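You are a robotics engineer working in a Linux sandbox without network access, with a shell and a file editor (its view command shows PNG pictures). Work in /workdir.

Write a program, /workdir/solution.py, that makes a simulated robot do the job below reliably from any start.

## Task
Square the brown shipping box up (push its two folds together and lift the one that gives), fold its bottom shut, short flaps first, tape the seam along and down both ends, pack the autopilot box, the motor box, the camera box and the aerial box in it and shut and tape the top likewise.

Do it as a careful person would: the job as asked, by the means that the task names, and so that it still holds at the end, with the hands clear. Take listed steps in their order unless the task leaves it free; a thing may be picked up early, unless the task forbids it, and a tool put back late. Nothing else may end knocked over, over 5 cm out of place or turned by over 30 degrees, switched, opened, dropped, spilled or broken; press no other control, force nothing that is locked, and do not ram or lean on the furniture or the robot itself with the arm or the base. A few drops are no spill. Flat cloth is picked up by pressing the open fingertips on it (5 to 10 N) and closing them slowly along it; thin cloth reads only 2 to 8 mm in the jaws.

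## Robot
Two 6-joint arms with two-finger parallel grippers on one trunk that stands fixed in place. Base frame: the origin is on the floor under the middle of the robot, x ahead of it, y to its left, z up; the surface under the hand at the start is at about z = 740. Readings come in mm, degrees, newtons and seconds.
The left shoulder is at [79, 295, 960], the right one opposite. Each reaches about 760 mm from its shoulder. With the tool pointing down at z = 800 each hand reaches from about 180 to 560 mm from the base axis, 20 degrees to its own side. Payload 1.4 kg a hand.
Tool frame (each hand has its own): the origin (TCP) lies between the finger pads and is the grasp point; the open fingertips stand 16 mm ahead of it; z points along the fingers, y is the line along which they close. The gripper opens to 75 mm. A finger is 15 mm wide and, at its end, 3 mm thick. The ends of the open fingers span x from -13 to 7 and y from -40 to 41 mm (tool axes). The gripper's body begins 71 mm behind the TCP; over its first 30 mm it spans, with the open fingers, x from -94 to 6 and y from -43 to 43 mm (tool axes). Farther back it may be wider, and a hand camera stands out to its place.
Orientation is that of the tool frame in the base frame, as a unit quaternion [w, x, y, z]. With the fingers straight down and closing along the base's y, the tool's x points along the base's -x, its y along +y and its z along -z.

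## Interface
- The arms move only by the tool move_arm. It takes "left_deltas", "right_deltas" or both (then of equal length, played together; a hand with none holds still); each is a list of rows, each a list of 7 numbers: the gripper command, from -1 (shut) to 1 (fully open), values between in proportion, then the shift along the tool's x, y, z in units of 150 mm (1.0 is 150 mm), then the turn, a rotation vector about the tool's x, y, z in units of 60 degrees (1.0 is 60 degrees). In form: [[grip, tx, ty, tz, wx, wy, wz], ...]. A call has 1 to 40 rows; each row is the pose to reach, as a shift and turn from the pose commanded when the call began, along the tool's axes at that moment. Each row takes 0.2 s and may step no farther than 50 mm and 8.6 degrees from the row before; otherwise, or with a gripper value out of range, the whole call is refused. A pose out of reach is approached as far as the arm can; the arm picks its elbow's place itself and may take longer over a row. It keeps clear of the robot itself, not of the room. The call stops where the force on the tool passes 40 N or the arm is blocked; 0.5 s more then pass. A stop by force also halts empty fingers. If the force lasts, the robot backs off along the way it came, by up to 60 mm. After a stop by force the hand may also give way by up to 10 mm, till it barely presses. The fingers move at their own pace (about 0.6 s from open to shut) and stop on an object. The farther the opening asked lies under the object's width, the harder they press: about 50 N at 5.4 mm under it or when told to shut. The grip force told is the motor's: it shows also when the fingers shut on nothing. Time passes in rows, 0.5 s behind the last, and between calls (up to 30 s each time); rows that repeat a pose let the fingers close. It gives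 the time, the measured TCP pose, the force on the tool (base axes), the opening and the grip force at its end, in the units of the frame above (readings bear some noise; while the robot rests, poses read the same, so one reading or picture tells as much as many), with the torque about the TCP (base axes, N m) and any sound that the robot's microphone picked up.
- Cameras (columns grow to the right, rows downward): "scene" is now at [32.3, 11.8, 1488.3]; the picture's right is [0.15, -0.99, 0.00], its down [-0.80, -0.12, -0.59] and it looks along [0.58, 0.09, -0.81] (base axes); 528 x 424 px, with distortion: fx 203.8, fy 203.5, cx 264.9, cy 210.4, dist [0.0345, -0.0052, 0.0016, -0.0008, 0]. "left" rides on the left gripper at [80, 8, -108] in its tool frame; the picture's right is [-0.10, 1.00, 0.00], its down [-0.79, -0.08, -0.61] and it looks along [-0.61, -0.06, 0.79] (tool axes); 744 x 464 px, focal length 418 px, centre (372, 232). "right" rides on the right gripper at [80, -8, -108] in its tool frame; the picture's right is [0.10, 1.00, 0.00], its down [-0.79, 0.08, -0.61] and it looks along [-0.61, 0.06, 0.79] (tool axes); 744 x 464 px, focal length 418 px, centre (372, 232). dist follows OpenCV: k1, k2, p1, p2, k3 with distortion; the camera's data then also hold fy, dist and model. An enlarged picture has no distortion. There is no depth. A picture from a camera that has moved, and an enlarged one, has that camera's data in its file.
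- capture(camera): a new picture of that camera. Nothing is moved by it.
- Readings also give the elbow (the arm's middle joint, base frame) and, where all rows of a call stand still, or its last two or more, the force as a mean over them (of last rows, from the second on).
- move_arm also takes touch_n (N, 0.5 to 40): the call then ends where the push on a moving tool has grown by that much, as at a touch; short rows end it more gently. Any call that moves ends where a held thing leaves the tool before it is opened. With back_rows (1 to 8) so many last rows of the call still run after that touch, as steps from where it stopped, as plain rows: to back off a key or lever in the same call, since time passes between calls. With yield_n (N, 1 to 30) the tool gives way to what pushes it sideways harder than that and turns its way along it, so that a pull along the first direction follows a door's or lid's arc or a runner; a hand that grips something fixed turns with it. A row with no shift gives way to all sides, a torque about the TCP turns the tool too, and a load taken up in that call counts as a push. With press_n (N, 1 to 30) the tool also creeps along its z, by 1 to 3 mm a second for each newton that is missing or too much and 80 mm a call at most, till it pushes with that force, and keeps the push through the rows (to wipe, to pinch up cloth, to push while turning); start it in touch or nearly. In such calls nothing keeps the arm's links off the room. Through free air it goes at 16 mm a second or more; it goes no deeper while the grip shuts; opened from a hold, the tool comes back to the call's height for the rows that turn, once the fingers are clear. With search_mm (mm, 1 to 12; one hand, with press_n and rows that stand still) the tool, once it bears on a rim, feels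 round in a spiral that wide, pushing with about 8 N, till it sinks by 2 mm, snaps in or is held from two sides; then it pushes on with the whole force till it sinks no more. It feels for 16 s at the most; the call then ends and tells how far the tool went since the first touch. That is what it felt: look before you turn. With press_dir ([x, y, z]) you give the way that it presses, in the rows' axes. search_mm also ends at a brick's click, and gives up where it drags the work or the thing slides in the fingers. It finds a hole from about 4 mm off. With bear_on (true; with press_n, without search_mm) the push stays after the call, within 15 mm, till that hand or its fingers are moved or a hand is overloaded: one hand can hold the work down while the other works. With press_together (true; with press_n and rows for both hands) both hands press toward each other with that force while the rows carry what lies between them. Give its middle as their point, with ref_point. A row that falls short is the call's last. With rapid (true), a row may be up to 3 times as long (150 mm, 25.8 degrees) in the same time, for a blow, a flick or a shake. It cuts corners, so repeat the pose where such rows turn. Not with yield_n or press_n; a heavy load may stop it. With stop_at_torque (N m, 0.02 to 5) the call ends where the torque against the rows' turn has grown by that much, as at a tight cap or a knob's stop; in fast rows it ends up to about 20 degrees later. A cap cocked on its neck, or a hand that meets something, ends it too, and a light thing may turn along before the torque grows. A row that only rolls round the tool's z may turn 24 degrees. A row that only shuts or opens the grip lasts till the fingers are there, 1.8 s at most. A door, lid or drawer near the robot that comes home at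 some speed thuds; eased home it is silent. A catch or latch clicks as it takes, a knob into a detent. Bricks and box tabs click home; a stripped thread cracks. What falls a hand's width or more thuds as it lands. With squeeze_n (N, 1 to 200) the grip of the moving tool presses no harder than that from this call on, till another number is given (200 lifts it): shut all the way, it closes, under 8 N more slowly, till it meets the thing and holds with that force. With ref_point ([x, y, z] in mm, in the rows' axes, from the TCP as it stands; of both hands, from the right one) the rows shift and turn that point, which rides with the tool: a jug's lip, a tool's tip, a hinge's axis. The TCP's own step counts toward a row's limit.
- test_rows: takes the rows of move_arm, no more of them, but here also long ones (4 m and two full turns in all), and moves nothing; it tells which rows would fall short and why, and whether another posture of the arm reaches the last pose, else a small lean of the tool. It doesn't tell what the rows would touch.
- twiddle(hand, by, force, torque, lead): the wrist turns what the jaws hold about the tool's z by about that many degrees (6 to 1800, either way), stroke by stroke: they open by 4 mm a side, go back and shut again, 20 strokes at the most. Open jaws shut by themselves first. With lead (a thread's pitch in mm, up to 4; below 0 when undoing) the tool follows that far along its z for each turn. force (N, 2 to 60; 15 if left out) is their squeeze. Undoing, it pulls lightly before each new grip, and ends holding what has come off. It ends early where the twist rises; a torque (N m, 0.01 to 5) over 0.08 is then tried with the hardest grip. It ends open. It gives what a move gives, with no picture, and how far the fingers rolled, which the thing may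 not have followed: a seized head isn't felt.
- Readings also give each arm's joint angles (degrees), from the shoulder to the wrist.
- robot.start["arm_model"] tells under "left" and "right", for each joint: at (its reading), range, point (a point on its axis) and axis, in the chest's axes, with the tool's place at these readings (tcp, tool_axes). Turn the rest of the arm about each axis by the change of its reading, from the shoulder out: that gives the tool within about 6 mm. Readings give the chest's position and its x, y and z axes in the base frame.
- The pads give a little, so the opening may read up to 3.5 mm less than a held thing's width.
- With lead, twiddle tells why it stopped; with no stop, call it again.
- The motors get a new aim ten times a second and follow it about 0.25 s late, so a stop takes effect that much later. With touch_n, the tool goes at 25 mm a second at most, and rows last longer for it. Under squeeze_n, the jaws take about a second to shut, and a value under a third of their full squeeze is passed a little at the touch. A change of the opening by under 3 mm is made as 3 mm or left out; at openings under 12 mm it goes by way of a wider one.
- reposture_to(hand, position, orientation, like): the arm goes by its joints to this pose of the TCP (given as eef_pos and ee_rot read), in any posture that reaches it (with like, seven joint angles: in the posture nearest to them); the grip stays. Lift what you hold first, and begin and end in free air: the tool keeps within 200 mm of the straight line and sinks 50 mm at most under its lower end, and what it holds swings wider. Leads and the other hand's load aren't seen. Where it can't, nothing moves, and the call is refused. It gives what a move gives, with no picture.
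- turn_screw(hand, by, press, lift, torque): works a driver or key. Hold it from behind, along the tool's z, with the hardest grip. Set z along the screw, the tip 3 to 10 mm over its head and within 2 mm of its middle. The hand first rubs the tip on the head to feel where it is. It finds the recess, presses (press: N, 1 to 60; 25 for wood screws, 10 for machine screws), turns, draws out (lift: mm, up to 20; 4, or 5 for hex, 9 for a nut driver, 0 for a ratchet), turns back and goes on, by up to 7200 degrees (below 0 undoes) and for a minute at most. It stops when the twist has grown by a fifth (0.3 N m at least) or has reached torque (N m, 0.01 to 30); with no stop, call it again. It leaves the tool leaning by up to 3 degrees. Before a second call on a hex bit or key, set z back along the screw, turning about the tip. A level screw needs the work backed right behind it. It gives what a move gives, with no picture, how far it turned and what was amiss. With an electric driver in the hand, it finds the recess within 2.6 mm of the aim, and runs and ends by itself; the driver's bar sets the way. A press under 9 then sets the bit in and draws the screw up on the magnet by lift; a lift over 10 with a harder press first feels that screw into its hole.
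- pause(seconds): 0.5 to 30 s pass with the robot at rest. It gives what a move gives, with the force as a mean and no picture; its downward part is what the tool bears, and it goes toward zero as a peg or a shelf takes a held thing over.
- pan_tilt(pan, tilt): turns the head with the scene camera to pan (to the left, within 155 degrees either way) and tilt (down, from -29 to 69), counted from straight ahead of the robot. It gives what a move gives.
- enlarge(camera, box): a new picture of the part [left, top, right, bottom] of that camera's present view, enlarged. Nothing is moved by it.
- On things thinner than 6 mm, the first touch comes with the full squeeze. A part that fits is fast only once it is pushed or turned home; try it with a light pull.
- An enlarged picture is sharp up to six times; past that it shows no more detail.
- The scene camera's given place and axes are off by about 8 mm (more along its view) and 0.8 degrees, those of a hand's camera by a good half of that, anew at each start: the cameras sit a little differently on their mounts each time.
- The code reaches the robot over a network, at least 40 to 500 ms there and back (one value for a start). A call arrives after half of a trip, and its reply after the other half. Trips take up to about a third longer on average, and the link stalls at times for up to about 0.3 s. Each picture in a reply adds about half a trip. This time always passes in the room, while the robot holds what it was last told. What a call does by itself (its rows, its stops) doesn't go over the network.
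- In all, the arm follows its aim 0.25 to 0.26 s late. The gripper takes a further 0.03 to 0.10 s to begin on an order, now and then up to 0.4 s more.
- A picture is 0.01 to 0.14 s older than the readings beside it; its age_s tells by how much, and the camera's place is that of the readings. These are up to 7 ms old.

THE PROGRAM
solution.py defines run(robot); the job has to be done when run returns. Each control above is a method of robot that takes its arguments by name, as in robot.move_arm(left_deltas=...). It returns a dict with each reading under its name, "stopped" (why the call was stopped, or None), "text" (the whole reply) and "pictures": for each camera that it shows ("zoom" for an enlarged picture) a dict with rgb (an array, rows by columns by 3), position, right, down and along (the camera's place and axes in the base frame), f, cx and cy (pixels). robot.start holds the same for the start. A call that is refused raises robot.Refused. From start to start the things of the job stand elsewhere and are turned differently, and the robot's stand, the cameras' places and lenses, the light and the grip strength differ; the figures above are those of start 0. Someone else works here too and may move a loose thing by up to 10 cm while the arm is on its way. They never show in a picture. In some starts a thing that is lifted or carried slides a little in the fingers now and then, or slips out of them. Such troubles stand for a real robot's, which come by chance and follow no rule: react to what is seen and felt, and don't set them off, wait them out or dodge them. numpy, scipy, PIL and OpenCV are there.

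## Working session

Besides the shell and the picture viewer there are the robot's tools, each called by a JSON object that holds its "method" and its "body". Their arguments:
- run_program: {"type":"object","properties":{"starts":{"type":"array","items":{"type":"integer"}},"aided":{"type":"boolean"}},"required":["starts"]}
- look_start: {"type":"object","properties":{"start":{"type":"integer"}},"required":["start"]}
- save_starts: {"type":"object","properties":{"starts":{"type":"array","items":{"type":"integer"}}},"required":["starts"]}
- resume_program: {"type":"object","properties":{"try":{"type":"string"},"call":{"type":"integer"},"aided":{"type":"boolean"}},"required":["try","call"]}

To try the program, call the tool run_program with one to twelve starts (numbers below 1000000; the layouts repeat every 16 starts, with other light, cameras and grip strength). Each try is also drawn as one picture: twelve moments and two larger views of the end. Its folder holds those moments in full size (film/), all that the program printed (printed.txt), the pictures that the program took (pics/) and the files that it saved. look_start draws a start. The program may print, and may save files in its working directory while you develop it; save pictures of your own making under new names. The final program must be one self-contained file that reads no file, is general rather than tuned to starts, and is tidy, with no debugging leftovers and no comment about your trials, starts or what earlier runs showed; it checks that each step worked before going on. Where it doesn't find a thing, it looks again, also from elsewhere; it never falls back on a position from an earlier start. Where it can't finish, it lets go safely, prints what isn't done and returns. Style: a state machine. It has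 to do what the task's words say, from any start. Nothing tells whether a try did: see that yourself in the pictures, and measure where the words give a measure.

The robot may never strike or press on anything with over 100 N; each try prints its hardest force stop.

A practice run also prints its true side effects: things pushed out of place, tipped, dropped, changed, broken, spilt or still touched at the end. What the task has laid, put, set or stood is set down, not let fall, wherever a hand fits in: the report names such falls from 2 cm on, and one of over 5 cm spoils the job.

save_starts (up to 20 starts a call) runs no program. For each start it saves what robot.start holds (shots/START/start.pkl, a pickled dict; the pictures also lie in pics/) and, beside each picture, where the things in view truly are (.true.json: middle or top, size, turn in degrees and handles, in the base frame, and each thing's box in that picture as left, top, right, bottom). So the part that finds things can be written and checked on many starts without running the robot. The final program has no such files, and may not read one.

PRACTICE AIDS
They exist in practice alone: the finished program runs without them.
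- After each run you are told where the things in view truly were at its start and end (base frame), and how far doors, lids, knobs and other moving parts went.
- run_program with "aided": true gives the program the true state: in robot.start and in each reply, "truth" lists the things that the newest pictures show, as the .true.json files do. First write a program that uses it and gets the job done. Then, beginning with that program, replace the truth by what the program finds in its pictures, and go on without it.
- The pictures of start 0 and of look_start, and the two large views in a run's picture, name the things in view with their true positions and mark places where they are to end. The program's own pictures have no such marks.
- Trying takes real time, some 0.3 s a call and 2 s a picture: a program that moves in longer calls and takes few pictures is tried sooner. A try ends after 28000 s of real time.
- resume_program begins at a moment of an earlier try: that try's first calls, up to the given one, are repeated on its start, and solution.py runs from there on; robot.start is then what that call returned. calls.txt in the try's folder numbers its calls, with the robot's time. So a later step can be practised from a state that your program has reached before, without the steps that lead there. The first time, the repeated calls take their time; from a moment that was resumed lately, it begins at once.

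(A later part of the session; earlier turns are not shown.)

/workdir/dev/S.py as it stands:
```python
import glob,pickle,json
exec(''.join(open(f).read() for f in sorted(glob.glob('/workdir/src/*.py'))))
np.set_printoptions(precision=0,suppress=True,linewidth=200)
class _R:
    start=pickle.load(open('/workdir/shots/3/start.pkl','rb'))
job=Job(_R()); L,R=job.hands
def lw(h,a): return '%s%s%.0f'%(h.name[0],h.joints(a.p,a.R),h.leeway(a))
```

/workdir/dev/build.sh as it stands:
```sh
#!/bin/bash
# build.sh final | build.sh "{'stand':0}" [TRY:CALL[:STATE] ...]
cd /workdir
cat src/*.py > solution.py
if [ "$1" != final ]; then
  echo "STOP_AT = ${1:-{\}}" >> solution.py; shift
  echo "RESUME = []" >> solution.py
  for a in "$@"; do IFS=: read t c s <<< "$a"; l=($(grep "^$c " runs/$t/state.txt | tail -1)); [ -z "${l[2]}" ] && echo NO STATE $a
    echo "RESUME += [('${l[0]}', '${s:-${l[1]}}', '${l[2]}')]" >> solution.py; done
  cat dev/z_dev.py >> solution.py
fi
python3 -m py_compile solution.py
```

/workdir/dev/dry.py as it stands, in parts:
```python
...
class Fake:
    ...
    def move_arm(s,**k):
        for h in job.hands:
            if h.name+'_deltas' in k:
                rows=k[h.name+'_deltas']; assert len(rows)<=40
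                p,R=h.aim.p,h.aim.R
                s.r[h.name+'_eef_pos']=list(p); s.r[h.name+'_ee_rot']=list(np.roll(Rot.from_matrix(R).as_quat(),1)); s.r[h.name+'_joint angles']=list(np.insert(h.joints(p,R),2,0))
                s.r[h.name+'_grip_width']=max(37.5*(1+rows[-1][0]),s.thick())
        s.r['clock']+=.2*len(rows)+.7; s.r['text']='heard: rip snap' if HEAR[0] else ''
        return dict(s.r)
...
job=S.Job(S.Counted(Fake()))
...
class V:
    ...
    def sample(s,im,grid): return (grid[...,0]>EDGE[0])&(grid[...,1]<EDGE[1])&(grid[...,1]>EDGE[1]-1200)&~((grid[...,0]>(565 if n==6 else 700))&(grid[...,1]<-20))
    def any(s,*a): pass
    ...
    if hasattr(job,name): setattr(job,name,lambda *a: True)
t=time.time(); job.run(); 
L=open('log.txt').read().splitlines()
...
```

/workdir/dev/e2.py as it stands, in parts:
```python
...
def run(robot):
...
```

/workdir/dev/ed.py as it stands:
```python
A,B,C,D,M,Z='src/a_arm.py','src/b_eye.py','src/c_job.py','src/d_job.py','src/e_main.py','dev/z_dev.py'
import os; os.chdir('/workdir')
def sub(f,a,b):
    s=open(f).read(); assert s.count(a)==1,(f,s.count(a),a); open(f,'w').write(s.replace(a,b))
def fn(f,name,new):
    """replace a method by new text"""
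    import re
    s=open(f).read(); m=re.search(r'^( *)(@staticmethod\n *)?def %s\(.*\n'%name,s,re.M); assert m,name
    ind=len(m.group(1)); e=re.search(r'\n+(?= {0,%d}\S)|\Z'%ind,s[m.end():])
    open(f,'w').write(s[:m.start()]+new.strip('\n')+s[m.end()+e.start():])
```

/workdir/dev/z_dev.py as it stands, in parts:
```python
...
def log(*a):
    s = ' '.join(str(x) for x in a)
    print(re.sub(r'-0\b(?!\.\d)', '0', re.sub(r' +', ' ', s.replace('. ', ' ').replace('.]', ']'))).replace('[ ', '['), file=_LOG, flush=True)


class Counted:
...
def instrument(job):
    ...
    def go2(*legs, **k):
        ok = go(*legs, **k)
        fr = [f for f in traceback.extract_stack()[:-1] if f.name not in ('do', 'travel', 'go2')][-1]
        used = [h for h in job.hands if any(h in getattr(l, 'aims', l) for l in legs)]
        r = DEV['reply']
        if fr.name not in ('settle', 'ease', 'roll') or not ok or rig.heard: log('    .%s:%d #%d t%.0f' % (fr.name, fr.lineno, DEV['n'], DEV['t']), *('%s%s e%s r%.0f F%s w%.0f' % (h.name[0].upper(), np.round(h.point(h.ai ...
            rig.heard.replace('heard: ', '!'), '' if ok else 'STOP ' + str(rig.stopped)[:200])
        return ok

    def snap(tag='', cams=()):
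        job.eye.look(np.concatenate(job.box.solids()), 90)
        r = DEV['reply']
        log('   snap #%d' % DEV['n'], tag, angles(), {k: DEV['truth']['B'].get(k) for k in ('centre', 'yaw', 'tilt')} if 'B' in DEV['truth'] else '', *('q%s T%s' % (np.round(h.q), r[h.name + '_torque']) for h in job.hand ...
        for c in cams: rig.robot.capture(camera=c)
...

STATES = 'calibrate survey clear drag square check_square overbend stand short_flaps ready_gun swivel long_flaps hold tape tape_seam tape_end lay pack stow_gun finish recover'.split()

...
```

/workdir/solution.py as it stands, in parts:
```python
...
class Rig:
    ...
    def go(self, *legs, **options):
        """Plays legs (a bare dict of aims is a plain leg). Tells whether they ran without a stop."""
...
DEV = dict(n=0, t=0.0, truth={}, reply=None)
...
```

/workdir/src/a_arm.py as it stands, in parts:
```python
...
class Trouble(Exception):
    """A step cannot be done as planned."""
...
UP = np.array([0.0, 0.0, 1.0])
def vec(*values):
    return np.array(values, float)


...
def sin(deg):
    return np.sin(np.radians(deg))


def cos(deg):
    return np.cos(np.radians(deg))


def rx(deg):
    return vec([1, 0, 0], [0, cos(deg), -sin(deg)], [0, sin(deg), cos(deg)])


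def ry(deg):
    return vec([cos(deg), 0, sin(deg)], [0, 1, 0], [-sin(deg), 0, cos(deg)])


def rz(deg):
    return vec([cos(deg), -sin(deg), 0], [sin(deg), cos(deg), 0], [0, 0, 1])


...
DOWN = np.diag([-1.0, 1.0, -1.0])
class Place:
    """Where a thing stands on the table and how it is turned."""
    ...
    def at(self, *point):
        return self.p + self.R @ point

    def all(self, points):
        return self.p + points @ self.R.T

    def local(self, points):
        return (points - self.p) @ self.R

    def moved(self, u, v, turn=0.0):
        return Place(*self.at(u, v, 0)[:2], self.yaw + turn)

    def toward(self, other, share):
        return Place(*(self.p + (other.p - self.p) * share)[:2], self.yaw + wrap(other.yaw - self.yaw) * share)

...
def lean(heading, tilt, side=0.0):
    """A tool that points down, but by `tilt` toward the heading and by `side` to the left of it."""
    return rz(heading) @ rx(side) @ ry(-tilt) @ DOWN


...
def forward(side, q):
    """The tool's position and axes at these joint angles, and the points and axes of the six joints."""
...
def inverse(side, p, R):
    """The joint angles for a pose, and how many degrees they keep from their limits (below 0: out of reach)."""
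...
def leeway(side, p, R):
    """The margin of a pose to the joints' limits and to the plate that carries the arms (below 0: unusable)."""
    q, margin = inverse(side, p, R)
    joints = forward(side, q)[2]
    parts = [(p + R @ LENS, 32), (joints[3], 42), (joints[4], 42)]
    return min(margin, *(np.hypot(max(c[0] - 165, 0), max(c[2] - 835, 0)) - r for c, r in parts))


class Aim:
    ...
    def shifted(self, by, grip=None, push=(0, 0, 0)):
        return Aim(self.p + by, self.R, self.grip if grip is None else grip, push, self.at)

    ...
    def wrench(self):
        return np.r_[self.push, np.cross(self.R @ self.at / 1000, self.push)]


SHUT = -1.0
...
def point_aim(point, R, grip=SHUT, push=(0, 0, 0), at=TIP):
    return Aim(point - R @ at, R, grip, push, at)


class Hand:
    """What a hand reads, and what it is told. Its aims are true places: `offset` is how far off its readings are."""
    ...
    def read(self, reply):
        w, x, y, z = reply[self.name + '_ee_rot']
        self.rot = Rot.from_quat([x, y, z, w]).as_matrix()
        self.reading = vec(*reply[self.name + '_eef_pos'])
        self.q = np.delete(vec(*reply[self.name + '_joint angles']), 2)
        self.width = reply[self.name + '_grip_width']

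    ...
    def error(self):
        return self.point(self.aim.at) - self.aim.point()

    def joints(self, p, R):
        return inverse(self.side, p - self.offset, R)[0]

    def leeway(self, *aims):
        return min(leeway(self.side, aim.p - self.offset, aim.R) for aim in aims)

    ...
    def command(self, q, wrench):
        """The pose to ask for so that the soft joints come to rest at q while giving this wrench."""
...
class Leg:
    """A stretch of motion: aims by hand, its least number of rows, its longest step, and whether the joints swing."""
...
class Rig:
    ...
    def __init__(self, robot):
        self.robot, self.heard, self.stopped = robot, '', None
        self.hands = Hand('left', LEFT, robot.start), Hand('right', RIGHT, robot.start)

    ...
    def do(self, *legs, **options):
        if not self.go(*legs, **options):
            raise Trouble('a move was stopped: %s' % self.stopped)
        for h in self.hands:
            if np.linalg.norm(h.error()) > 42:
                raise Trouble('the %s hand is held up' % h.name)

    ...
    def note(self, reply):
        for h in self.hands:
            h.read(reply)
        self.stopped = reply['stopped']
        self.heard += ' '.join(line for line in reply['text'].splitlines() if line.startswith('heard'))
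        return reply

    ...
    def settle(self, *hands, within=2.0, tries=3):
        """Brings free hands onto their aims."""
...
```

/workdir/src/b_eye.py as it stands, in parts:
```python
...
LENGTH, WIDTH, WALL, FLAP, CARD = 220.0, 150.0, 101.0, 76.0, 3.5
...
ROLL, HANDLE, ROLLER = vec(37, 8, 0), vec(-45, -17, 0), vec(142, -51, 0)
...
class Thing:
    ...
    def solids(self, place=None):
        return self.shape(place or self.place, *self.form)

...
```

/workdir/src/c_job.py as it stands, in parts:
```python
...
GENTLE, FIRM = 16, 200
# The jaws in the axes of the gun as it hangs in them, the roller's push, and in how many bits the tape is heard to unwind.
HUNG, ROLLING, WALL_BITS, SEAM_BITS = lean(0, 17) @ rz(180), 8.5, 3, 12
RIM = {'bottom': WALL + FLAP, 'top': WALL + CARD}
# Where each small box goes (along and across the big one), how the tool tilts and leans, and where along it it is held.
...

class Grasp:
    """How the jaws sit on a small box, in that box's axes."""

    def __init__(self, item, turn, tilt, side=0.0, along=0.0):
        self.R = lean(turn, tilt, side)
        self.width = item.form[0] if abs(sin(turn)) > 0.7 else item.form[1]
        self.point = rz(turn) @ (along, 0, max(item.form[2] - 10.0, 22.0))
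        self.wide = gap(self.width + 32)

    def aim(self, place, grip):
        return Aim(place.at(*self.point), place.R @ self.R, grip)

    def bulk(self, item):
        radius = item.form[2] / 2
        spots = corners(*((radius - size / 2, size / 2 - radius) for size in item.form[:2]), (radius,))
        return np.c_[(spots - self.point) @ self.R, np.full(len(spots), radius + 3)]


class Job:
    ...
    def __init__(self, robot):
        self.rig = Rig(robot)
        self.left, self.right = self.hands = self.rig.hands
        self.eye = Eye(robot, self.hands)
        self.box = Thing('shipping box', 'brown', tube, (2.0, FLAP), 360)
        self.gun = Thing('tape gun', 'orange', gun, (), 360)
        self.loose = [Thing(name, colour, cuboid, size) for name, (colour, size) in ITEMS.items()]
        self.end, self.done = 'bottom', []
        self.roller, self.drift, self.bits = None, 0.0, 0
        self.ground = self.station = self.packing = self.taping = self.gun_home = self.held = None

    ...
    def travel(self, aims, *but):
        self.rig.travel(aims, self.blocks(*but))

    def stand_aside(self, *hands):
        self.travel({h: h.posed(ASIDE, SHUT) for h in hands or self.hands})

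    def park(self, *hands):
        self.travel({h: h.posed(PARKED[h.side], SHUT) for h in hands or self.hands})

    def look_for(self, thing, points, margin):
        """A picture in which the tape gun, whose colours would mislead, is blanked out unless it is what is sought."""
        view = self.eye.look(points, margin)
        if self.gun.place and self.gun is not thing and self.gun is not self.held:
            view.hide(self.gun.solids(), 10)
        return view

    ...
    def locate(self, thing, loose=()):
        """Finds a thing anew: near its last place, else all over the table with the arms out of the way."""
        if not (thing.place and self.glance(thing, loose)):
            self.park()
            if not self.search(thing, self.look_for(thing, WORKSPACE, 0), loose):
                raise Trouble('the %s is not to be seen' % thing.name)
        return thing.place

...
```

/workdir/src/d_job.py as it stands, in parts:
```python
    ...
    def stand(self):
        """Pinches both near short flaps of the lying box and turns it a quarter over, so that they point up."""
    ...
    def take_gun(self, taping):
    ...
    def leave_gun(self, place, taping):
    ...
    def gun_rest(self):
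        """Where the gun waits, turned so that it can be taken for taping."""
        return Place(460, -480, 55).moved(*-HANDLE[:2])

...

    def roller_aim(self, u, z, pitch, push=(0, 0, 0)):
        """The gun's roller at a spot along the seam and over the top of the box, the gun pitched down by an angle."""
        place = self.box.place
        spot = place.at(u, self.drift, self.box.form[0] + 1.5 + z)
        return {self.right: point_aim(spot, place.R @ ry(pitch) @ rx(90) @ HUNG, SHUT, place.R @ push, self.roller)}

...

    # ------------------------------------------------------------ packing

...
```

```bash
cd /workdir
python3 - <<'E'
exec(open('/workdir/dev/ed.py').read())
sub(C,'''# The jaws in the axes of the gun as it hangs in them, the roller's push, and in how many bits the tape is heard to unwind.
HUNG, ROLLING, WALL_BITS, SEAM_BITS = lean(0, 17) @ rz(180), 8.5, 3, 12
''','''# The jaws in the axes of the gun as it hangs in them, the roller's push, and the length of tape that one rip unwinds.
HUNG, ROLLING, RIP = lean(0, 17) @ rz(180), 8.5, 18.6
''')
sub(C,'''class Grasp:
''','''class Stretch:
    """A way of the roller over a face of the box, counted from the middle of its top, and the gun's pitch along it."""

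    def __init__(self, start, ahead, inward, length, pitches):
        self.start, self.ahead, self.inward = vec(*start), vec(*ahead), vec(*inward)
        self.length, self.pitches = length, pitches

    def spot(self, along, off=0.0):
        pitch = np.interp(along, (self.length / 2, self.length), self.pitches)
        return self.start + along * self.ahead - off * self.inward, pitch


BRINK = Stretch((85, -55, 12), (-1, 0, 0), -UP, 10, (85, 85))
FAR_WALL = Stretch((125.5, 0, -46), UP, (-1, 0, 0), 44, (85, 85))
SEAM = Stretch((103, 0, 12), (-1, 0, 0), -UP, 212, (85, 30))
NEAR_WALL = Stretch((-125.5, 0, -9), -UP, (1, 0, 0), 55, (26, 34))


class Grasp:
''')
sub(C,"self.roller, self.drift, self.bits = None, 0.0, 0","self.roller, self.drift, self.rolled, self.ripped_at, self.rips, self.torn = None, 0.0, 0.0, 0.0, 0, False")
s=open(D).read()
a=s.index("    def roller_aim("); b=s.index("    # ------------------------------------------------------------ packing")
s=s[:a]+'''    def roller_aim(self, spot, pitch, push=(0, 0, 0)):
        """The gun's roller at a spot, counted from the middle of the box's top, the gun pitched down by an angle."""
        place = self.box.place
        point = place.at(*spot + vec(0, self.drift, self.box.form[0] + 1.5))
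        return {self.right: point_aim(point, place.R @ ry(pitch) @ rx(90) @ HUNG, SHUT, place.R @ push, self.roller)}

    def eased(self, h):
        return Leg({h: h.aim.shifted(0)}, rows=2)

    def lateness(self, stretch):
        """How much later than thought the roller meets the box. That tells how the gun sits in the hand."""
        h, inward = self.right, self.box.place.R @ stretch.inward
        late = h.error() @ inward
        self.roller = self.roller - h.rot.T @ inward * late
        return late

    def progress(self, stretch):
        spot = self.box.place.local(self.right.point(self.roller)) - UP * (self.box.form[0] + 1.5)
        return (spot - stretch.start) @ stretch.ahead

    def press_roller(self, stretch, along, *before):
        """Sets the roller down on a stretch, and tells whether the tape was heard to take."""
        spot = stretch.spot(along)
        self.rig.do(*before, Leg(self.roller_aim(*spot), step=8), Leg(self.roller_aim(*spot, ROLLING * stretch.inward), rows=3))
        self.rolled, self.ripped_at = along, along - 7
        return 'rip' in self.rig.heard

    def land(self, stretch):
        """Sets the roller on the start of a stretch, again if the box was not where it was thought."""
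        self.rips = 0
        for _ in range(2):
            self.rig.do(self.eased(self.right), self.roller_aim(*stretch.spot(0, 22)))
            self.rig.settle(self.right, tries=2)
            self.rips |= self.press_roller(stretch, 0)
            if abs(self.lateness(stretch)) < 6:
                return

    def seek(self, stretch, along):
        """Presses the roller down to either side of its line till the tape takes."""
        h, first = self.right, self.drift
        for further, drift in product((0, 12), (0, 11, -11, 22, -22, 33, -33)):
            lifted = h.aim.shifted(-14 * self.box.place.R @ stretch.inward)
            self.drift = first + drift
            if self.press_roller(stretch, along + further, self.eased(h), {h: lifted},
                                 Leg(self.roller_aim(*stretch.spot(along + further, 14)), rows=2)):
                self.rips += 1
                return
        raise Trouble('the tape does not take')

    def roll(self, stretch, rips):
        """Rolls on along a stretch till so many rips of the unwinding tape have been heard on it, or it ends."""
        while self.rips < rips and self.progress(stretch) < stretch.length:
            if not self.rips:
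                self.seek(stretch, 0)
            elif self.progress(stretch) > self.ripped_at + RIP + 8:
                self.seek(stretch, self.ripped_at + RIP + 5)
            elif self.rolled > self.progress(stretch) + 35:
                raise Trouble('the roller is stuck')
            else:
                self.rolled += 7
                self.rig.do(self.roller_aim(*stretch.spot(self.rolled), ROLLING * (stretch.inward + 0.25 * stretch.ahead)))
                if 'rip' in self.rig.heard:
                    self.rips, self.ripped_at = self.rips + 1, self.progress(stretch)
                if self.lateness(stretch) > 10:
                    return

    def tape(self):
        """Takes the gun, feels with it for the top of the box, and tapes up the far wall."""
        self.park(self.right)
        self.take_gun(True)
        self.roller, self.drift = (ROLLER - HANDLE) @ HUNG, 0.0
        self.travel(self.roller_aim(*BRINK.spot(0, 45)))
        self.land(BRINK)
        self.rig.do(self.eased(self.right), self.roller_aim(*BRINK.spot(0, 26)), self.roller_aim((152, 0, 30), 85))
        self.rig.snaps = 0
        self.land(FAR_WALL)
        self.roll(FAR_WALL, 3)
        self.rig.do(self.eased(self.right), self.roller_aim((140, 0, 0), 85), self.roller_aim((134, 0, 34), 85))
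        return 'tape_seam'

    def tape_seam(self):
        """Tapes along the seam; the left hand lets go once the tape holds the flaps."""
        left, place = self.left, self.box.place
        self.land(SEAM)
        self.roll(SEAM, 5)
        self.rig.do(self.eased(left), {left: left.aim.shifted(place.R @ (-45, 25, 25))},
                    {left: left.aim.shifted(place.R @ (-125, 135, 75), SHUT)})
        self.stand_aside(left)
        self.roll(SEAM, 12)
        return 'tape_end'

    def tape_end(self):
        """Pins the box, tapes down the near wall, and tips the gun till its blade cuts the tape."""
        left, right, rig, place, top = self.left, self.right, self.rig, self.box.place, self.box.form[0] + 1.5

        def pin(z, push=(0, 0, 0)):
            return {left: point_aim(place.at(15, 30, top + z), lean(place.yaw - 42, 45), SHUT, place.R @ push)}

        rig.do(self.eased(right), {right: right.aim.shifted(UP * 16)}, self.roller_aim((-145, 0, 26), 26))
        self.travel(pin(45))
        rig.do(Leg(pin(0), step=15), pin(0, (0, 0, -17)), pin(0, (-4, 0, -17)))
        self.land(NEAR_WALL)
        self.roll(NEAR_WALL, 3)
        whole, spot = self.rips == 3 and not rig.snaps, NEAR_WALL.spot(self.progress(NEAR_WALL) + 3)[0]
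        for pitch in (45, 52, 58, 64, 70):
            if not rig.snaps:
                rig.do(self.roller_aim(spot, pitch, (5, 0, 0)))
        rig.do(Leg({right: right.aim.shifted(0), **pin(0, (0, 0, -17))}, rows=2), self.roller_aim(spot + (-27, 0, 10), 50),
               self.roller_aim((-152, 0, 45), 45), Leg(pin(0), rows=3), pin(45))
        self.stand_aside(left)
        self.leave_gun(self.gun_rest(), True)
        self.locate(self.box)
        if not (whole and self.taped()):
            raise Trouble('the tape is not whole')
        return 'turn' if self.end == 'bottom' else 'stow_gun'

    def taped(self):
        """Whether the whole seam shows the tape's colour."""
        view = self.look_for(self.box, self.box.solids()[0], 40)
        spots = np.stack(np.meshgrid(np.arange(-10.0, 11, 4), np.arange(-102.0, 103, 4), self.box.form[0] + CARD), -1)[:, :, 0]
        shares = view.sample(view.any('orange'), self.box.place.all(spots[..., (1, 0, 2)])).mean(axis=1)
        log('   taped', np.round(shares * 9))
        return np.sum(shares < 0.4) < 3

'''+s[b:]
open(D,'w').write(s)
sub(A,"self.robot, self.heard, self.stopped = robot, '', None","self.robot, self.heard, self.snaps, self.stopped = robot, '', 0, None")
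sub(A,'''        self.heard += ' '.join(line for line in reply['text'].splitlines() if line.startswith('heard'))
''','''        heard = ' '.join(line for line in reply['text'].splitlines() if line.startswith('heard'))
        self.heard, self.snaps = self.heard + heard, self.snaps + ('snap' in heard)
''')
fn(D,'lay','''
    def turn(self):
        """Turns the shut box between two fingertips till both hands reach its end walls."""
        self.stand_aside()
        start = self.locate(self.box)
        if abs(start.yaw + 90) < 37:
            return 'turn_over'
        goal = Place(start.x, start.y, max(start.yaw - 45, -63))

        def tips(share, off, up=0.0):
            place = start.toward(goal, share)
            return {self.left: point_aim(place.at(45, 81 + off, 152 + up), lean(place.yaw, 55, -14)),
                    self.right: point_aim(place.at(-80, -81 - off, 152 + up), lean(place.yaw + 90, 40))}

        self.travel(tips(0, 24, 50))
        self.rig.do(tips(0, 20), *(Leg(tips(share, 0), step=12) for share in (0, 0.3, 0.6, 1)), tips(1, 0),
                    tips(1, 20), tips(1, 24, 50))
        self.box.place = goal
        return 'turn'

    def turn_over(self):
        """Lifts the shut box by two fingertips, lets it swing round them, and rolls it on till it stands open end up."""
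        rig, start = self.rig, self.box.place.moved(0, -58)
        edge = Place(378, self.packing.y, -90)

        def pins(place, z, force, wide=0.0):
            aims = {}
            for h in self.hands:
                inward = place.R[:, 0] * h.side
                R = place.R @ rx(20 + h.side * np.clip(-90 - place.yaw, -35, 35) / 1.9) @ ry(-33 * h.side) @ rz(90) @ DOWN
                aims[h] = point_aim(place.at(0, 0, z) - inward * (113 + wide), R, SHUT, (inward + UP * 0.05) * force)
            return aims

        def rolling(angle):
            return Leg(pins(edge.moved(0, 157 * cos(angle)), 157 * sin(angle), 8), step=12)

        hanging, end = edge.moved(0, -23), self.packing.moved(0, 58)
        self.travel(pins(start, 150, 0, 28))
        rig.do(pins(start, 89, 0, 18))
        rig.settle(*self.hands)
        rig.do(Leg(pins(start, 88, 0), step=10), Leg(pins(start, 88, 8), rows=3))
        snap('pinned')
        rig.do(*(Leg(pins(start.toward(hanging, share), z, 8), step=10) for share, z in ((0.1, 130), (0.3, 160), (0.5, 178), (1, 178))))
        rig.settle(*self.hands, within=6, tries=0)
        snap('hanging')
        rig.do(*(rolling(angle) for angle in (98, 85, 72)))
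        snap('over')
        rig.do(*(rolling(angle) for angle in (59, 46, 33)), Leg(pins(end, 89, 8), step=15), pins(end, 89, 8))
        snap('down')
        rig.do(Leg(pins(end, 89, 0), rows=2), Leg(pins(end, 95, 0, 35), step=15))
        self.end, self.box.place, self.box.form = 'top', self.packing, (RIM['top'], 0.0, 0.0)
        self.stand_aside()
        self.locate(self.box)
        return 'pack'
''')
sub(Z,"tape_end lay pack","tape_end turn turn_over pack")
sub(Z,"if fr.name not in ('settle', 'ease', 'roll') or","if fr.name not in ('settle', 'roll', 'park', 'stand_aside') or")
E
dev/build.sh "{'!':0}"; python3 dev/dry.py 3; tail -5 /tmp/dry3/log.txt
```

```text
3 cpu 3 t 368 calls 145 clear clear clear clear drag drag square cs overbend cs stand sh ready_gun swivel swivel lo hold tape tape_seam tape_end !! Trouble the tape is not whole [('tape_end', 1491)]
 .leave_gun:1352 #143 t362 R[462 -477 753] e[0 0 0] r0 F[0 0 0] w22 !rip snap 
 .leave_gun:1355 #144 t364 R[454 -489 822] e[0 0 0] r0 F[0 0 0] w60 !rip snap 
 .stand_aside:772 #145 t368 R[305 -414 998] e[0 0 0] r0 F[0 0 0] w0 !rip snap 
 see #145 shipping ok [] (450 -50 -33) [177 90 90] 
!! Trouble the tape is not whole [('tape_end', 1491)]
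```

```bash
cd /workdir; sed -i "s/'heard: rip snap' if HEAR/'heard: rip' if HEAR/" dev/dry.py; python3 dev/dry.py 3; grep -c . /tmp/dry3/log.txt;  dev/build.sh "{'!':0,'short_flaps':0}" 061_start3:198; grep -n "^198 " runs/061_start3/state.txt | cut -c1-20; sed -n 195,200p runs/061_start3/calls.txt
```

```text
3 cpu 5 t 718 calls 284 clear clear clear clear drag drag square cs overbend cs stand sh ready_gun swivel swivel lo hold tape tape_seam tape_end turn turn turn_over pack pack pack pack pack sh swivel swivel lo hold tape tape_seam tape_end stow_gun stow_gun finish
371
1:198 tape eJztnQd8U
195 372.4 s move_arm
196 372.7 s enlarge
197 374.0 s pan_tilt
198 374.2 s capture
199 376.9 s move_arm
200 377.2 s enlarge
```

```bash
cd /workdir; cut -c1-20 runs/060_start3/state.txt; grep "^RESUME" runs/061_start3/solution.py | cut -c1-40; dev/build.sh "{'!':0,'short_flaps':0}" 061_start3:198; sed -i "s/^RESUME += \[('198'/RESUME += [('196'/" solution.py
```

```text
171 long_flaps eJztn
189 hold eJztnQl8E9U
196 tape eJztnQl8E9U
RESUME = []
RESUME += [('196', 'tape', 'eJztnQl8E9UW
```

{"method": "resume_program", "body": {"try": "060_start3", "call": 196, "aided": true}}

```text
start 3: the program ran to its end; ended at 472 s after 71 calls; force stops 0; side effects: spares gun is still touched; picture: runs/062_start3/film.png
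truly, at the start (base frame, mm): brown shipping box middle [433.0, -64.0, 742.0], turned -90.0 degrees; autopilot box middle [334.0, 151.0, 755.0], turned 113.0 degrees; brown shipping box inside top [389.0, -64.0, 818.0], turned -90.0 degrees; motor box middle [576.0, 230.0, 760.0], turned 79.0 degrees; camera box middle [478.0, 144.0, 757.0], turned 5.0 degrees; aerial box middle [615.0, 132.0, 755.0], turned -86.0 degrees; brown shipping box front bottom flap middle [344.0, -64.0, 742.0], turned to 0.0 degrees (shut 90.0, open 0.0); brown shipping box left bottom flap middle [348.0, -29.0, 748.0], turned to 0.0 degrees (shut 90.0, open 0.0); brown shipping box back bottom flap middle [344.0, -214.0, 751.0], turned to 0.0 degrees (shut 90.0, open 0.0); brown shipping box left wall middle [433.0, -29.0, 748.0], turned to 2.0 degrees (shut 90.0, open 0.0); brown shipping box back wall middle [433.0, -214.0, 751.0], turned to 178.0 degrees (shut 90.0, open 0.0); brown shipping box left top flap middle [518.0, -29.0, 748.0], turned to 0.0 degrees (shut 90.0, open 0.0); brown shipping box front top flap middle [522.0, -64.0, 742.0], turned to 0.0 degrees (shut 90.0, open 0.0); brown shipping box back top flap middle [522.0, -214.0, 751.0], turned to 0.0 degrees (shut 90.0, open 0.0)
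truly, at the end (base frame, mm): brown shipping box middle [413.0, -115.0, 866.0], turned -28.0 degrees; autopilot box middle [309.0, 259.0, 755.0], turned 91.0 degrees; brown shipping box inside top [450.0, -48.0, 911.0], turned -28.0 degrees; motor box middle [576.0, 230.0, 760.0], turned 79.0 degrees; camera box middle [310.0, 353.0, 757.0], turned -89.0 degrees; aerial box middle [394.0, 291.0, 755.0], turned 91.0 degrees; red tape gun middle [279.0, 34.0, 992.0], turned -33.0 degrees; brown shipping box left bottom flap middle [387.0, -15.0, 910.0], turned to 94.3 degrees (shut 90.0, open 0.0); brown shipping box left wall middle [354.0, 4.0, 866.0], turned to 87.5 degrees (shut 90.0, open 0.0); brown shipping box front bottom flap middle [431.0, -82.0, 917.0], turned to 90.4 degrees (shut 90.0, open 0.0); brown shipping box back bottom flap middle [474.0, -17.0, 917.0], turned to 90.3 degrees (shut 90.0, open 0.0); brown shipping box back wall middle [492.0, 17.0, 866.0], turned to 92.5 degrees (shut 90.0, open 0.0); brown shipping box right bottom flap middle [518.0, -83.0, 913.0], turned to 90.9 degrees (shut 90.0, open 0.0); brown shipping box front top flap middle [414.0, -115.0, 778.0], turned to 0.5 degrees (shut 90.0, open 0.0); brown shipping box right wall middle [551.0, -102.0, 866.0], turned to 87.5 degrees (shut 90.0, open 0.0)
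truly, parts that move: brown shipping box front bottom flap turns from 90 (shut) to 0 (open) degrees: 0 at the start, 0 to 90.4 on the way, 90.4 at the end; brown shipping box left bottom flap turns from 90 (shut) to 0 (open) degrees: 0 at the start, 0 to 94.3 on the way, 94.3 at the end; brown shipping box back bottom flap turns from 90 (shut) to 0 (open) degrees: 0 at the start, 0 to 90.3 on the way, 90.3 at the end; brown shipping box left wall turns from 90 (shut) to 0 (open) degrees: 2 at the start, 2 to 87.5 on the way, 87.5 at the end; brown shipping box back wall turns from 90 (shut) to 0 (open) degrees: 178 at the start, 92.5 to 178 on the way, 92.5 at the end; brown shipping box left top flap turns from 90 (shut) to 0 (open) degrees: 0 at the start, 0 to 0.5 on the way, 0.4 at the end; brown shipping box front top flap turns from 90 (shut) to 0 (open) degrees: 0 at the start, 0 to 1.1 on the way, 0.5 at the end; brown shipping box back top flap turns from 90 (shut) to 0 (open) degrees: 0 at the start, 0 to 0 on the way, 0 at the end
```

```bash
cd /workdir; cat runs/062_start3/log.txt | cut -c1-200 | tail -50
```

```text
== tape #198 t374
 see #200 tape ok [0.84] (473 -435 54) 
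 .take_gun:1332 #201 t380 R[453 -487 812] e[-2 2 0] r0 F[-5 2 1] w60 
 .take_gun:1334 #205 t385 R[458 -478 756] e[-4 1 2] r1 F[0 0 0] w60 
 .take_gun:1337 #208 t389 R[460 -476 753] e[-2 3 0] r1 F[-2 1 2] w22 
 .take_gun:1345 #209 t390 R[465 -478 796] e[3 1 3] r1 F[0 -1 -5] w22 
 .tape:1449 #210 t399 R[517 -115 1169] e[1 2 9] r2 F[-3 0 -7] w22 
 .land:1409 #211 t400 R[498 -121 960] e[5 2 7] r2 F[4 1 -1] w22 
 .press_roller:1401 #214 t404 R[481 -128 918] e[-12 -5 -12] r3 F[4 0 5] w22 
 .land:1409 #215 t406 R[494 -124 954] e[1 -1 2] r0 F[-3 0 -6] w22 
 .press_roller:1401 #218 t410 R[492 -121 930] e[-1 1 -1] r0 F[2 -1 7] w22 
 .tape:1451 #219 t412 R[576 -105 946] e[-2 0 -3] r0 F[-7 0 -8] w22 
 .land:1409 #220 t413 R[572 -104 867] e[-2 -2 -6] r1 F[3 1 -2] w22 
 .press_roller:1401 #223 t418 R[562 -94 879] e[9 -2 6] r1 F[10 -5 -3] w22 !rip 
 .land:1409 #224 t420 R[576 -101 877] e[2 2 5] r1 F[-8 -1 -6] w22 
 .press_roller:1401 #227 t424 R[554 -94 871] e[0 -2 -1] r1 F[6 -5 -5] w22 
 .roll:1438 #229 t426 R[554 -93 886] e[0 -1 0] r1 F[6 -5 -6] w22 !rip 
 .roll:1438 #232 t429 R[553 -93 907] e[-1 -1 0] r1 F[6 -4 -7] w22 !rip 
 .tape:1455 #233 t431 R[563 -95 953] e[1 1 1] r0 F[-8 0 -8] w22 
== tape_seam #233 t431
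 .land:1409 #234 t433 R[532 -78 949] e[-2 4 -3] r1 F[7 0 -2] w22 
 .press_roller:1401 #237 t437 R[536 -84 931] e[2 -2 0] r1 F[5 0 6] w22 !rip 
 .roll:1438 #238 t438 R[518 -78 931] e[-10 1 0] r2 F[6 0 5] w22 !rip 
 .roll:1438 #239 t439 R[509 -74 931] e[-13 2 0] r2 F[3 0 5] w22 !rip 
 .roll:1438 #242 t442 R[490 -64 931] e[-13 2 0] r3 F[4 0 5] w22 !rip 
 .roll:1438 #244 t444 R[479 -58 930] e[-11 2 0] r2 F[3 0 6] w22 !rip 
 .tape_seam:1463 #245 t447 L[342 160 1000] e[-4 1 4] r1 F[2 -2 1] w0 
 .roll:1438 #248 t451 R[464 -50 930] e[-14 4 0] r3 F[1 0 4] w22 !rip 
 .roll:1438 #251 t454 R[444 -40 930] e[-15 4 0] r3 F[-1 -1 4] w22 !rip 
 .roll:1438 #254 t457 R[426 -30 931] e[-15 4 0] r3 F[3 0 5] w22 !rip 
 .roll:1438 #256 t459 R[413 -24 930] e[-15 4 -1] r3 F[2 1 7] w22 !rip 
 .roll:1438 #260 t463 R[396 -13 930] e[-7 2 0] r2 F[2 -1 5] w22 !rip 
 .press_roller:1401 #265 t470 R[378 -9 930] e[2 -7 0] r1 F[-1 0 5] w22 !rip 
!! Trouble the right hand is held up [('tape_seam', 1466), ('roll', 1438), ('do', 363)]
== end #267 t472
```

```bash
cd /workdir; python3 - <<'E'
exec(open('/workdir/dev/ed.py').read())
fn(D,'press_roller','''
    def press_roller(self, stretch, along, *before):
        """Presses the roller on a spot of a stretch, and tells whether the tape was heard to take."""
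        if not self.rig.go(*before, Leg(self.roller_aim(*stretch.spot(along), ROLLING * stretch.inward), rows=1)):
            raise Trouble('the tape gun is held up')
        self.rolled = along
        return 'rip' in self.rig.heard

    def set_roller(self, stretch, along, *before):
        self.ripped_at = along - 5
        return self.press_roller(stretch, along, *before, Leg(self.roller_aim(*stretch.spot(along)), step=8))
''')
sub(D,"self.rips |= self.press_roller(stretch, 0)","self.rips |= self.set_roller(stretch, 0)")
fn(D,'seek','''
    def seek(self, stretch, along):
        """Sets the roller down to either side of its line till the tape takes."""
        h, first = self.right, self.drift
        for further, drift in ((0, 9), (0, -9), (3, 18), (3, -18), (7, 0), (3, 28), (3, -28), (11, 9), (11, -9)):
            lifted = h.aim.shifted(-14 * self.box.place.R @ stretch.inward)
            self.drift = first + drift
            if self.set_roller(stretch, along + further, self.eased(h), {h: lifted},
                               Leg(self.roller_aim(*stretch.spot(along + further, 14)), rows=2)):
                self.rips += 1
                return
            if h.error() @ self.box.place.R @ stretch.inward > 12:
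                break
        self.drift = first
        raise Trouble('the tape does not take')
''')
fn(D,'roll','''
    def roll(self, stretch, rips):
        """Rolls on along a stretch till so many rips of the unwinding tape have been heard on it, or it ends."""
        while self.rips < rips and self.progress(stretch) < stretch.length:
            if not self.rips:
                self.seek(stretch, 0)
            elif self.progress(stretch) > self.ripped_at + RIP + 6:
                self.seek(stretch, self.ripped_at + RIP + 3)
            elif self.rolled > self.progress(stretch) + 38:
                raise Trouble('the roller is stuck')
            else:
                if self.press_roller(stretch, self.rolled + 5):
                    self.rips, self.ripped_at = self.rips + 1, self.progress(stretch)
                if self.right.error() @ self.box.place.R @ stretch.inward > 12:
                    return
                self.lateness(stretch)
''')
sub(D,"rig.do(self.eased(right), {right: right.aim.shifted(UP * 16)}, self.roller_aim((-145, 0, 26), 26))","rig.do(self.eased(right), {right: right.aim.shifted(place.R @ (-10, 0, 16))}, self.roller_aim((-145, 0, 26), 26))")
sub(Z,"if fr.name not in ('settle', 'roll', 'park', 'stand_aside') or not ok or rig.heard: log(","""if fr.name == 'press_roller':
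            st = sys._getframe(1).f_locals['stretch']; e = job.right.error() @ job.box.place.R
            log('     roll #%d' % DEV['n'], 's%.0f' % job.progress(st), 'e', np.round(e), 'd%.0f' % job.drift, 'F', np.round(np.array(r['right_contact_force']) @ job.box.place.R), rig.heard.replace('heard: ', '!'), sys._getframe(3).f_code.co_name if sys._getframe(2).f_code.co_name != 'roll' else '') if rig.heard or sys._getframe(2).f_code.co_name != 'roll' or abs(e @ st.inward) > 3 else 0
        elif fr.name not in ('settle', 'park', 'stand_aside') or not ok or rig.heard: log(""")
E
cat > dev/b.sh <<'E'
#!/bin/bash
# b.sh STOP TRY:CALL[:STATE] ... (like build.sh)
/workdir/dev/build.sh "$@"
E
dev/build.sh "{'!':0}"; python3 dev/dry.py 3 | cut -c1-300;  dev/build.sh "{'!':0,'short_flaps':0}" 061_start3:198; sed -i "s/^RESUME += \[('198'/RESUME += [('196'/" solution.py; rm dev/b.sh
```

```text
3 cpu 5 t 718 calls 284 clear clear clear clear drag drag square cs overbend cs stand sh ready_gun swivel swivel lo hold tape tape_seam tape_end turn turn turn_over pack pack pack pack pack sh swivel swivel lo hold tape tape_seam tape_end stow_gun stow_gun finish
```

{"method": "resume_program", "body": {"try": "060_start3", "call": 196, "aided": true}}

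```text
start 3: the program ran to its end; ended at 489 s after 85 calls; force stops 0; side effects: spares carton back bottom is still touched; spares gun is still touched; picture: runs/063_start3/film.png
truly, at the start (base frame, mm): brown shipping box middle [433.0, -64.0, 742.0], turned -90.0 degrees; autopilot box middle [334.0, 151.0, 755.0], turned 113.0 degrees; brown shipping box inside top [389.0, -64.0, 818.0], turned -90.0 degrees; motor box middle [576.0, 230.0, 760.0], turned 79.0 degrees; camera box middle [478.0, 144.0, 757.0], turned 5.0 degrees; aerial box middle [615.0, 132.0, 755.0], turned -86.0 degrees; brown shipping box front bottom flap middle [344.0, -64.0, 742.0], turned to 0.0 degrees (shut 90.0, open 0.0); brown shipping box left bottom flap middle [348.0, -29.0, 748.0], turned to 0.0 degrees (shut 90.0, open 0.0); brown shipping box back bottom flap middle [344.0, -214.0, 751.0], turned to 0.0 degrees (shut 90.0, open 0.0); brown shipping box left wall middle [433.0, -29.0, 748.0], turned to 2.0 degrees (shut 90.0, open 0.0); brown shipping box back wall middle [433.0, -214.0, 751.0], turned to 178.0 degrees (shut 90.0, open 0.0); brown shipping box left top flap middle [518.0, -29.0, 748.0], turned to 0.0 degrees (shut 90.0, open 0.0); brown shipping box front top flap middle [522.0, -64.0, 742.0], turned to 0.0 degrees (shut 90.0, open 0.0); brown shipping box back top flap middle [522.0, -214.0, 751.0], turned to 0.0 degrees (shut 90.0, open 0.0)
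truly, at the end (base frame, mm): brown shipping box middle [408.0, -112.0, 866.0], turned -27.0 degrees; autopilot box middle [309.0, 259.0, 755.0], turned 91.0 degrees; brown shipping box inside top [443.0, -44.0, 911.0], turned -27.0 degrees; motor box middle [576.0, 230.0, 760.0], turned 79.0 degrees; camera box middle [310.0, 353.0, 757.0], turned -89.0 degrees; aerial box middle [394.0, 291.0, 755.0], turned 91.0 degrees; brown shipping box back bottom flap middle [467.0, -12.0, 917.0], turned to 90.3 degrees (shut 90.0, open 0.0); red tape gun middle [209.0, 79.0, 1037.0], turned -30.0 degrees; brown shipping box back wall middle [484.0, 22.0, 866.0], turned to 92.5 degrees (shut 90.0, open 0.0); brown shipping box front bottom flap middle [426.0, -78.0, 917.0], turned to 90.4 degrees (shut 90.0, open 0.0); brown shipping box left bottom flap middle [380.0, -13.0, 910.0], turned to 94.3 degrees (shut 90.0, open 0.0); brown shipping box right bottom flap middle [512.0, -78.0, 913.0], turned to 91.0 degrees (shut 90.0, open 0.0); brown shipping box left wall middle [347.0, 6.0, 866.0], turned to 87.5 degrees (shut 90.0, open 0.0); brown shipping box right wall middle [546.0, -96.0, 866.0], turned to 87.5 degrees (shut 90.0, open 0.0); brown shipping box left top flap middle [347.0, 6.0, 782.0], turned to 0.4 degrees (shut 90.0, open 0.0); brown shipping box front top flap middle [409.0, -111.0, 778.0], turned to 1.7 degrees (shut 90.0, open 0.0)
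truly, parts that move: brown shipping box front bottom flap turns from 90 (shut) to 0 (open) degrees: 0 at the start, 0 to 90.4 on the way, 90.4 at the end; brown shipping box left bottom flap turns from 90 (shut) to 0 (open) degrees: 0 at the start, 0 to 94.3 on the way, 94.3 at the end; brown shipping box back bottom flap turns from 90 (shut) to 0 (open) degrees: 0 at the start, 0 to 90.4 on the way, 90.3 at the end; brown shipping box left wall turns from 90 (shut) to 0 (open) degrees: 2 at the start, 2 to 87.5 on the way, 87.5 at the end; brown shipping box back wall turns from 90 (shut) to 0 (open) degrees: 178 at the start, 92.5 to 178 on the way, 92.5 at the end; brown shipping box left top flap turns from 90 (shut) to 0 (open) degrees: 0 at the start, 0 to 0.5 on the way, 0.4 at the end; brown shipping box front top flap turns from 90 (shut) to 0 (open) degrees: 0 at the start, 0 to 1.7 on the way, 1.7 at the end; brown shipping box back top flap turns from 90 (shut) to 0 (open) degrees: 0 at the start, 0 to 0 on the way, 0 at the end
```

```bash
cd /workdir; cat runs/063_start3/log.txt | cut -c1-200 | tail -n +8
```

```text
 .land:1413 #211 t400 R[496 -120 958] e[3 3 6] r1 F[6 0 -1] w22 
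 roll #214 s7 e [-7 -9 -12] d0 F [3 2 4] land
 .land:1413 #215 t406 R[494 -125 953] e[1 -2 1] r0 F[-2 0 -7] w22 
 roll #217 s0 e [0 -1 -1] d0 F [3 1 6] land
 .tape:1457 #218 t411 R[576 -106 947] e[-1 -2 -1] r0 F[-6 -1 -8] w22 
 .land:1413 #219 t412 R[574 -104 870] e[0 -2 -2] r1 F[6 0 -3] w22 
 roll #221 s5 e [8 1 5] d0 F [12 2 -3] !rip land
 .land:1413 #222 t418 R[575 -103 879] e[1 0 6] r1 F[-8 0 -6] w22 
 roll #224 s-4 e [1 -1 -4] d0 F [9 -1 -4] land
 roll #229 s15 e [0 -3 -10] d0 F [7 -2 -7] !rip 
 roll #233 s36 e [-1 -4 -9] d0 F [6 -3 -8] !rip 
 .tape:1461 #234 t432 R[564 -97 952] e[3 -1 -1] r0 F[-2 0 -6] w22 
== tape_seam #234 t432
 .land:1413 #235 t434 R[531 -81 948] e[-3 1 -5] r1 F[6 1 -1] w22 
 roll #238 s-3 e [3 1 1] d0 F [2 1 4] !rip land
 roll #242 s2 e [18 0 0] d0 F [3 2 4] !rip 
 roll #247 s23 e [22 0 0] d0 F [2 1 4] !rip 
 roll #250 s39 e [21 -1 0] d0 F [3 1 4] !rip 
 roll #254 s59 e [21 0 0] d0 F [2 0 3] !rip 
 .tape_seam:1469 #255 t456 L[339 159 998] e[-7 0 2] r1 F[1 -2 1] w0 
 roll #259 s78 e [17 0 0] d0 F [3 1 4] !rip 
 roll #262 s97 e [13 0 0] d0 F [0 -1 2] !rip 
 roll #264 s109 e [11 -3 0] d0 F [4 3 4] !rip 
 roll #268 s131 e [9 -4 0] d0 F [2 2 6] !rip 
 roll #271 s147 e [8 -4 0] d0 F [1 2 4] !rip 
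 roll #274 s162 e [8 -5 1] d0 F [2 0 4] !rip 
 roll #278 s181 e [9 -7 1] d0 F [1 1 6] !rip 
== tape_end #278 t479
 .tape_end:1482 #279 t482 R[311 29 947] e[-2 -1 2] r1 F[0 0 -3] w22 
 .tape_end:1483 #280 t485 L[468 -18 964] e[-1 -2 1] r0 F[-1 1 0] w0 
 .tape_end:1484 #281 t488 L[471 -23 928] e[0 0 0] r0 F[1 0 1] w0 STOP stopped in row 9 (left hand): the arm was blocked (hand on something outside); the commanded pose is now the measured one
!! Trouble a move was stopped: stopped in row 9 (left hand): the arm was blocked (hand on something outside); the commanded pose is now the measured one [('tape_end', 1484), ('do', 360)]
== end #281 t488
```

```bash
cd /workdir; cat > /tmp/k.py <<'E'
exec(open('/workdir/dev/S.py').read())
pl=Place(442,-35,-27)
def d(name,h,a):
    q=h.joints(a.p,a.R); p,Rm=h.command(q,a.wrench())
    print(name,np.linalg.norm(p-a.p).round(), (p-a.p), np.degrees(Rot.from_matrix(Rm.T@a.R).magnitude()).round(), inverse(h.side,p,Rm)[0]-q)
d('hold',L,point_aim(pl.at(-56,0,181),lean(pl.yaw,40),SHUT,-UP*18))
for t in (45,35,28,20):
  for f in ((0,0,-13.6),(-3,0,-14),(0,0,-17),(-4,0,-17)):
    a=point_aim(pl.at(15,30,178),lean(pl.yaw-42,t),SHUT,pl.R@f); d('pin %d %s %.0f'%(t,f,L.leeway(a,a.shifted(UP*45))),L,a)
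E
python3 /tmp/k.py; grep -rh "blocked" runs/*/log.txt | cut -c1-220 | sort | uniq | head
```

```text
hold 116.0 [-63.  57. -79.] 23.0 [ 0.  6.  5. 13. -2.  0.]
pin 45 (0, 0, -13.6) 53 96.0 [-46.  40. -74.] 18.0 [ 0.  5.  4. 10.  4.  0.]
pin 45 (-3, 0, -14) 53 115.0 [-67.  47. -81.] 23.0 [ 0.  5.  4. 14.  3.  1.]
pin 45 (0, 0, -17) 53 119.0 [-60.  51. -89.] 23.0 [ 0.  6.  4. 12.  5.  0.]
pin 45 (-4, 0, -17) 53 140.0 [-85.  60. -94.] 29.0 [ 0.  6.  5. 17.  3.  1.]
pin 35 (0, 0, -13.6) 35 82.0 [-38.  34. -65.] 16.0 [0. 5. 3. 7. 3. 0.]
pin 35 (-3, 0, -14) 35 101.0 [-58.  43. -70.] 21.0 [ 0.  5.  4. 11.  2.  1.]
pin 35 (0, 0, -17) 35 102.0 [-48.  43. -78.] 19.0 [ 0.  6.  4.  9.  3. -0.]
pin 35 (-4, 0, -17) 35 123.0 [-74.  54. -81.] 26.0 [ 0.  6.  5. 14.  3.  1.]
pin 28 (0, 0, -13.6) 21 72.0 [-30.  28. -59.] 13.0 [-0.  5.  3.  5.  2.  0.]
pin 28 (-3, 0, -14) 21 89.0 [-51.  37. -63.] 19.0 [ 0.  5.  4. 10.  1.  1.]
pin 28 (0, 0, -17) 21 89.0 [-39.  35. -72.] 17.0 [-0.  6.  4.  7.  2.  0.]
pin 28 (-4, 0, -17) 21 108.0 [-65.  47. -73.] 23.0 [ 0.  6.  5. 12.  2.  1.]
pin 20 (0, 0, -13.6) -19 60.0 [-21.  18. -54.] 11.0 [ 0.  5.  3.  3.  1. -0.]
pin 20 (-3, 0, -14) -19 74.0 [-40.  28. -56.] 16.0 [0. 5. 3. 8. 0. 1.]
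pin 20 (0, 0, -17) -19 75.0 [-27.  23. -66.] 13.0 [ 0.  6.  3.  4.  1. -0.]
pin 20 (-4, 0, -17) -19 91.0 [-51.  36. -65.] 20.0 [ 0.  6.  4. 10.  0.  1.]
 .tape_end:1484 #281 t488 L[471 -23 928] e[0 0 0] r0 F[1 0 1] w0 STOP stopped in row 9 (left hand): the arm was blocked (hand on something outside); the commanded pose is now the measured one
!! Trouble a move was stopped: stopped in row 9 (left hand): the arm was blocked (hand on something outside); the commanded pose is now the measured one [('tape_end', 1484), ('do', 360)]
20 -3 14 dz [-1.3  0.6] L [-13.5   0.4] R [358.8   8.4]  12:2.0(-13,0|357,11) 16:2.0(-12,0|356,11) 20:2.0(-11,0|355,12) 24:2.0(-10,0|353,12) 28:2.0(-17,2|361,13) stopped in row 3 (right hand): the arm was blocked (hand o
50 -3 14 dz [ 8.  -1.3] L [-6.9 14.2] R [363.9   7.5]  12:2.0(-6,14|362,9) 16:2.0(-5,15|360,9) 20:2.0(-5,15|358,10) 24:2.0(-4,17|367,9) stopped in row 2 (right hand): the arm was blocked (hand on something outside); the 
```

```bash
cd /workdir; python3 - <<'E'
s=open('dev/dry.py').read()
s=s.replace("t=time.time(); job.run(); ","""DEF={}
_cmd=S.Hand.command
def cmd2(h,q,w):
    p,R=_cmd(h,q,w); f=sys._getframe()
    while f.f_code.co_name not in S.STATES: f=f.f_back
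    d=np.linalg.norm(p-S.forward(h.side,q)[0]); dq=S.inverse(h.side,p,R)[0]-q
    k=(f.f_code.co_name,job.end,h.name); DEF[k]=max(DEF.get(k,(0,)),(round(d),round(float(np.linalg.norm(w[:3]))),np.round(dq).astype(int).tolist())); return p,R
S.Hand.command=cmd2
t=time.time(); job.run(); 
if len(sys.argv)>2: print(*[(k,v) for k,v in DEF.items() if v[0]>75],sep='\\n')""")
open('dev/dry.py','w').write(s)
E
dev/build.sh "{'!':0}"; python3 dev/dry.py 3 x| cut -c1-200; grep -l "the arm was blocked" runs/*/log.txt; sed -n 1,29p dev/e2.py | cut -c1-220 | grep -n "loaded\|force\|go(" | head
```

```text
(('square', 'bottom', 'right'), (154, 31, [9, 0, 0, -1, -32, 8]))
(('overbend', 'bottom', 'left'), (82, 10, [0, 4, 2, 10, -1, -2]))
(('hold', 'bottom', 'left'), (125, 18, [0, 6, 5, 13, -1, 0]))
(('tape_seam', 'bottom', 'left'), (102, 14, [0, 5, 4, 10, -1, 0]))
(('tape_end', 'bottom', 'left'), (143, 17, [0, 7, 6, 16, 4, 0]))
(('hold', 'top', 'left'), (138, 18, [0, 7, 5, 13, -1, 0]))
(('tape_seam', 'top', 'left'), (112, 14, [0, 6, 4, 10, -1, 0]))
(('tape_end', 'top', 'left'), (163, 17, [0, 8, 6, 16, 4, 0]))
3 cpu 6 t 718 calls 284 clear clear clear clear drag drag square cs overbend cs stand sh ready_gun swivel swivel lo hold tape tape_seam tape_end turn turn turn_over pack pack pack pack pack sh swivel 
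runs/028_start0/log.txt
runs/028_start3/log.txt
runs/063_start3/log.txt
13:        return loaded('right',*raw(P,psi,al,ro),(UP*5.5,com),(np.array(F,float),rol))
16:    rig.go({L:(np.array([430,30,830.]),RL,1)})
17:    rig.go({L:loaded('left',np.array([430,-30,748.])-RL@TIP,RL),'step':15},{L:loaded('left',np.array([430,-30,748.])-RL@TIP,RL,(-UP*10,TIP)),'rows':3})
24:        rig.go({R:tool(P0+UP*50,psi,al),'step':25,'swing':1})
25:        rig.go({R:tool(P0,psi,al),'step':10},{R:tool(P0,psi,al,(0,0,-f)),'rows':3},{R:(),'rows':6}); pics('press%d'%al)
26:        rig.go({R:tool(P0-[100,0,0],psi,al,-UP*f-u*2),'step':8}); pics('drag'); log(rig.reply['text'][-600:]); robot.capture(camera='left')
27:        rig.go({R:tool(P0,psi,al,-UP*f+u*2),'step':8}); pics('push')
28:        rig.go({R:tool(P0+UP*50,psi,al),'step':25}); pics('up')
```

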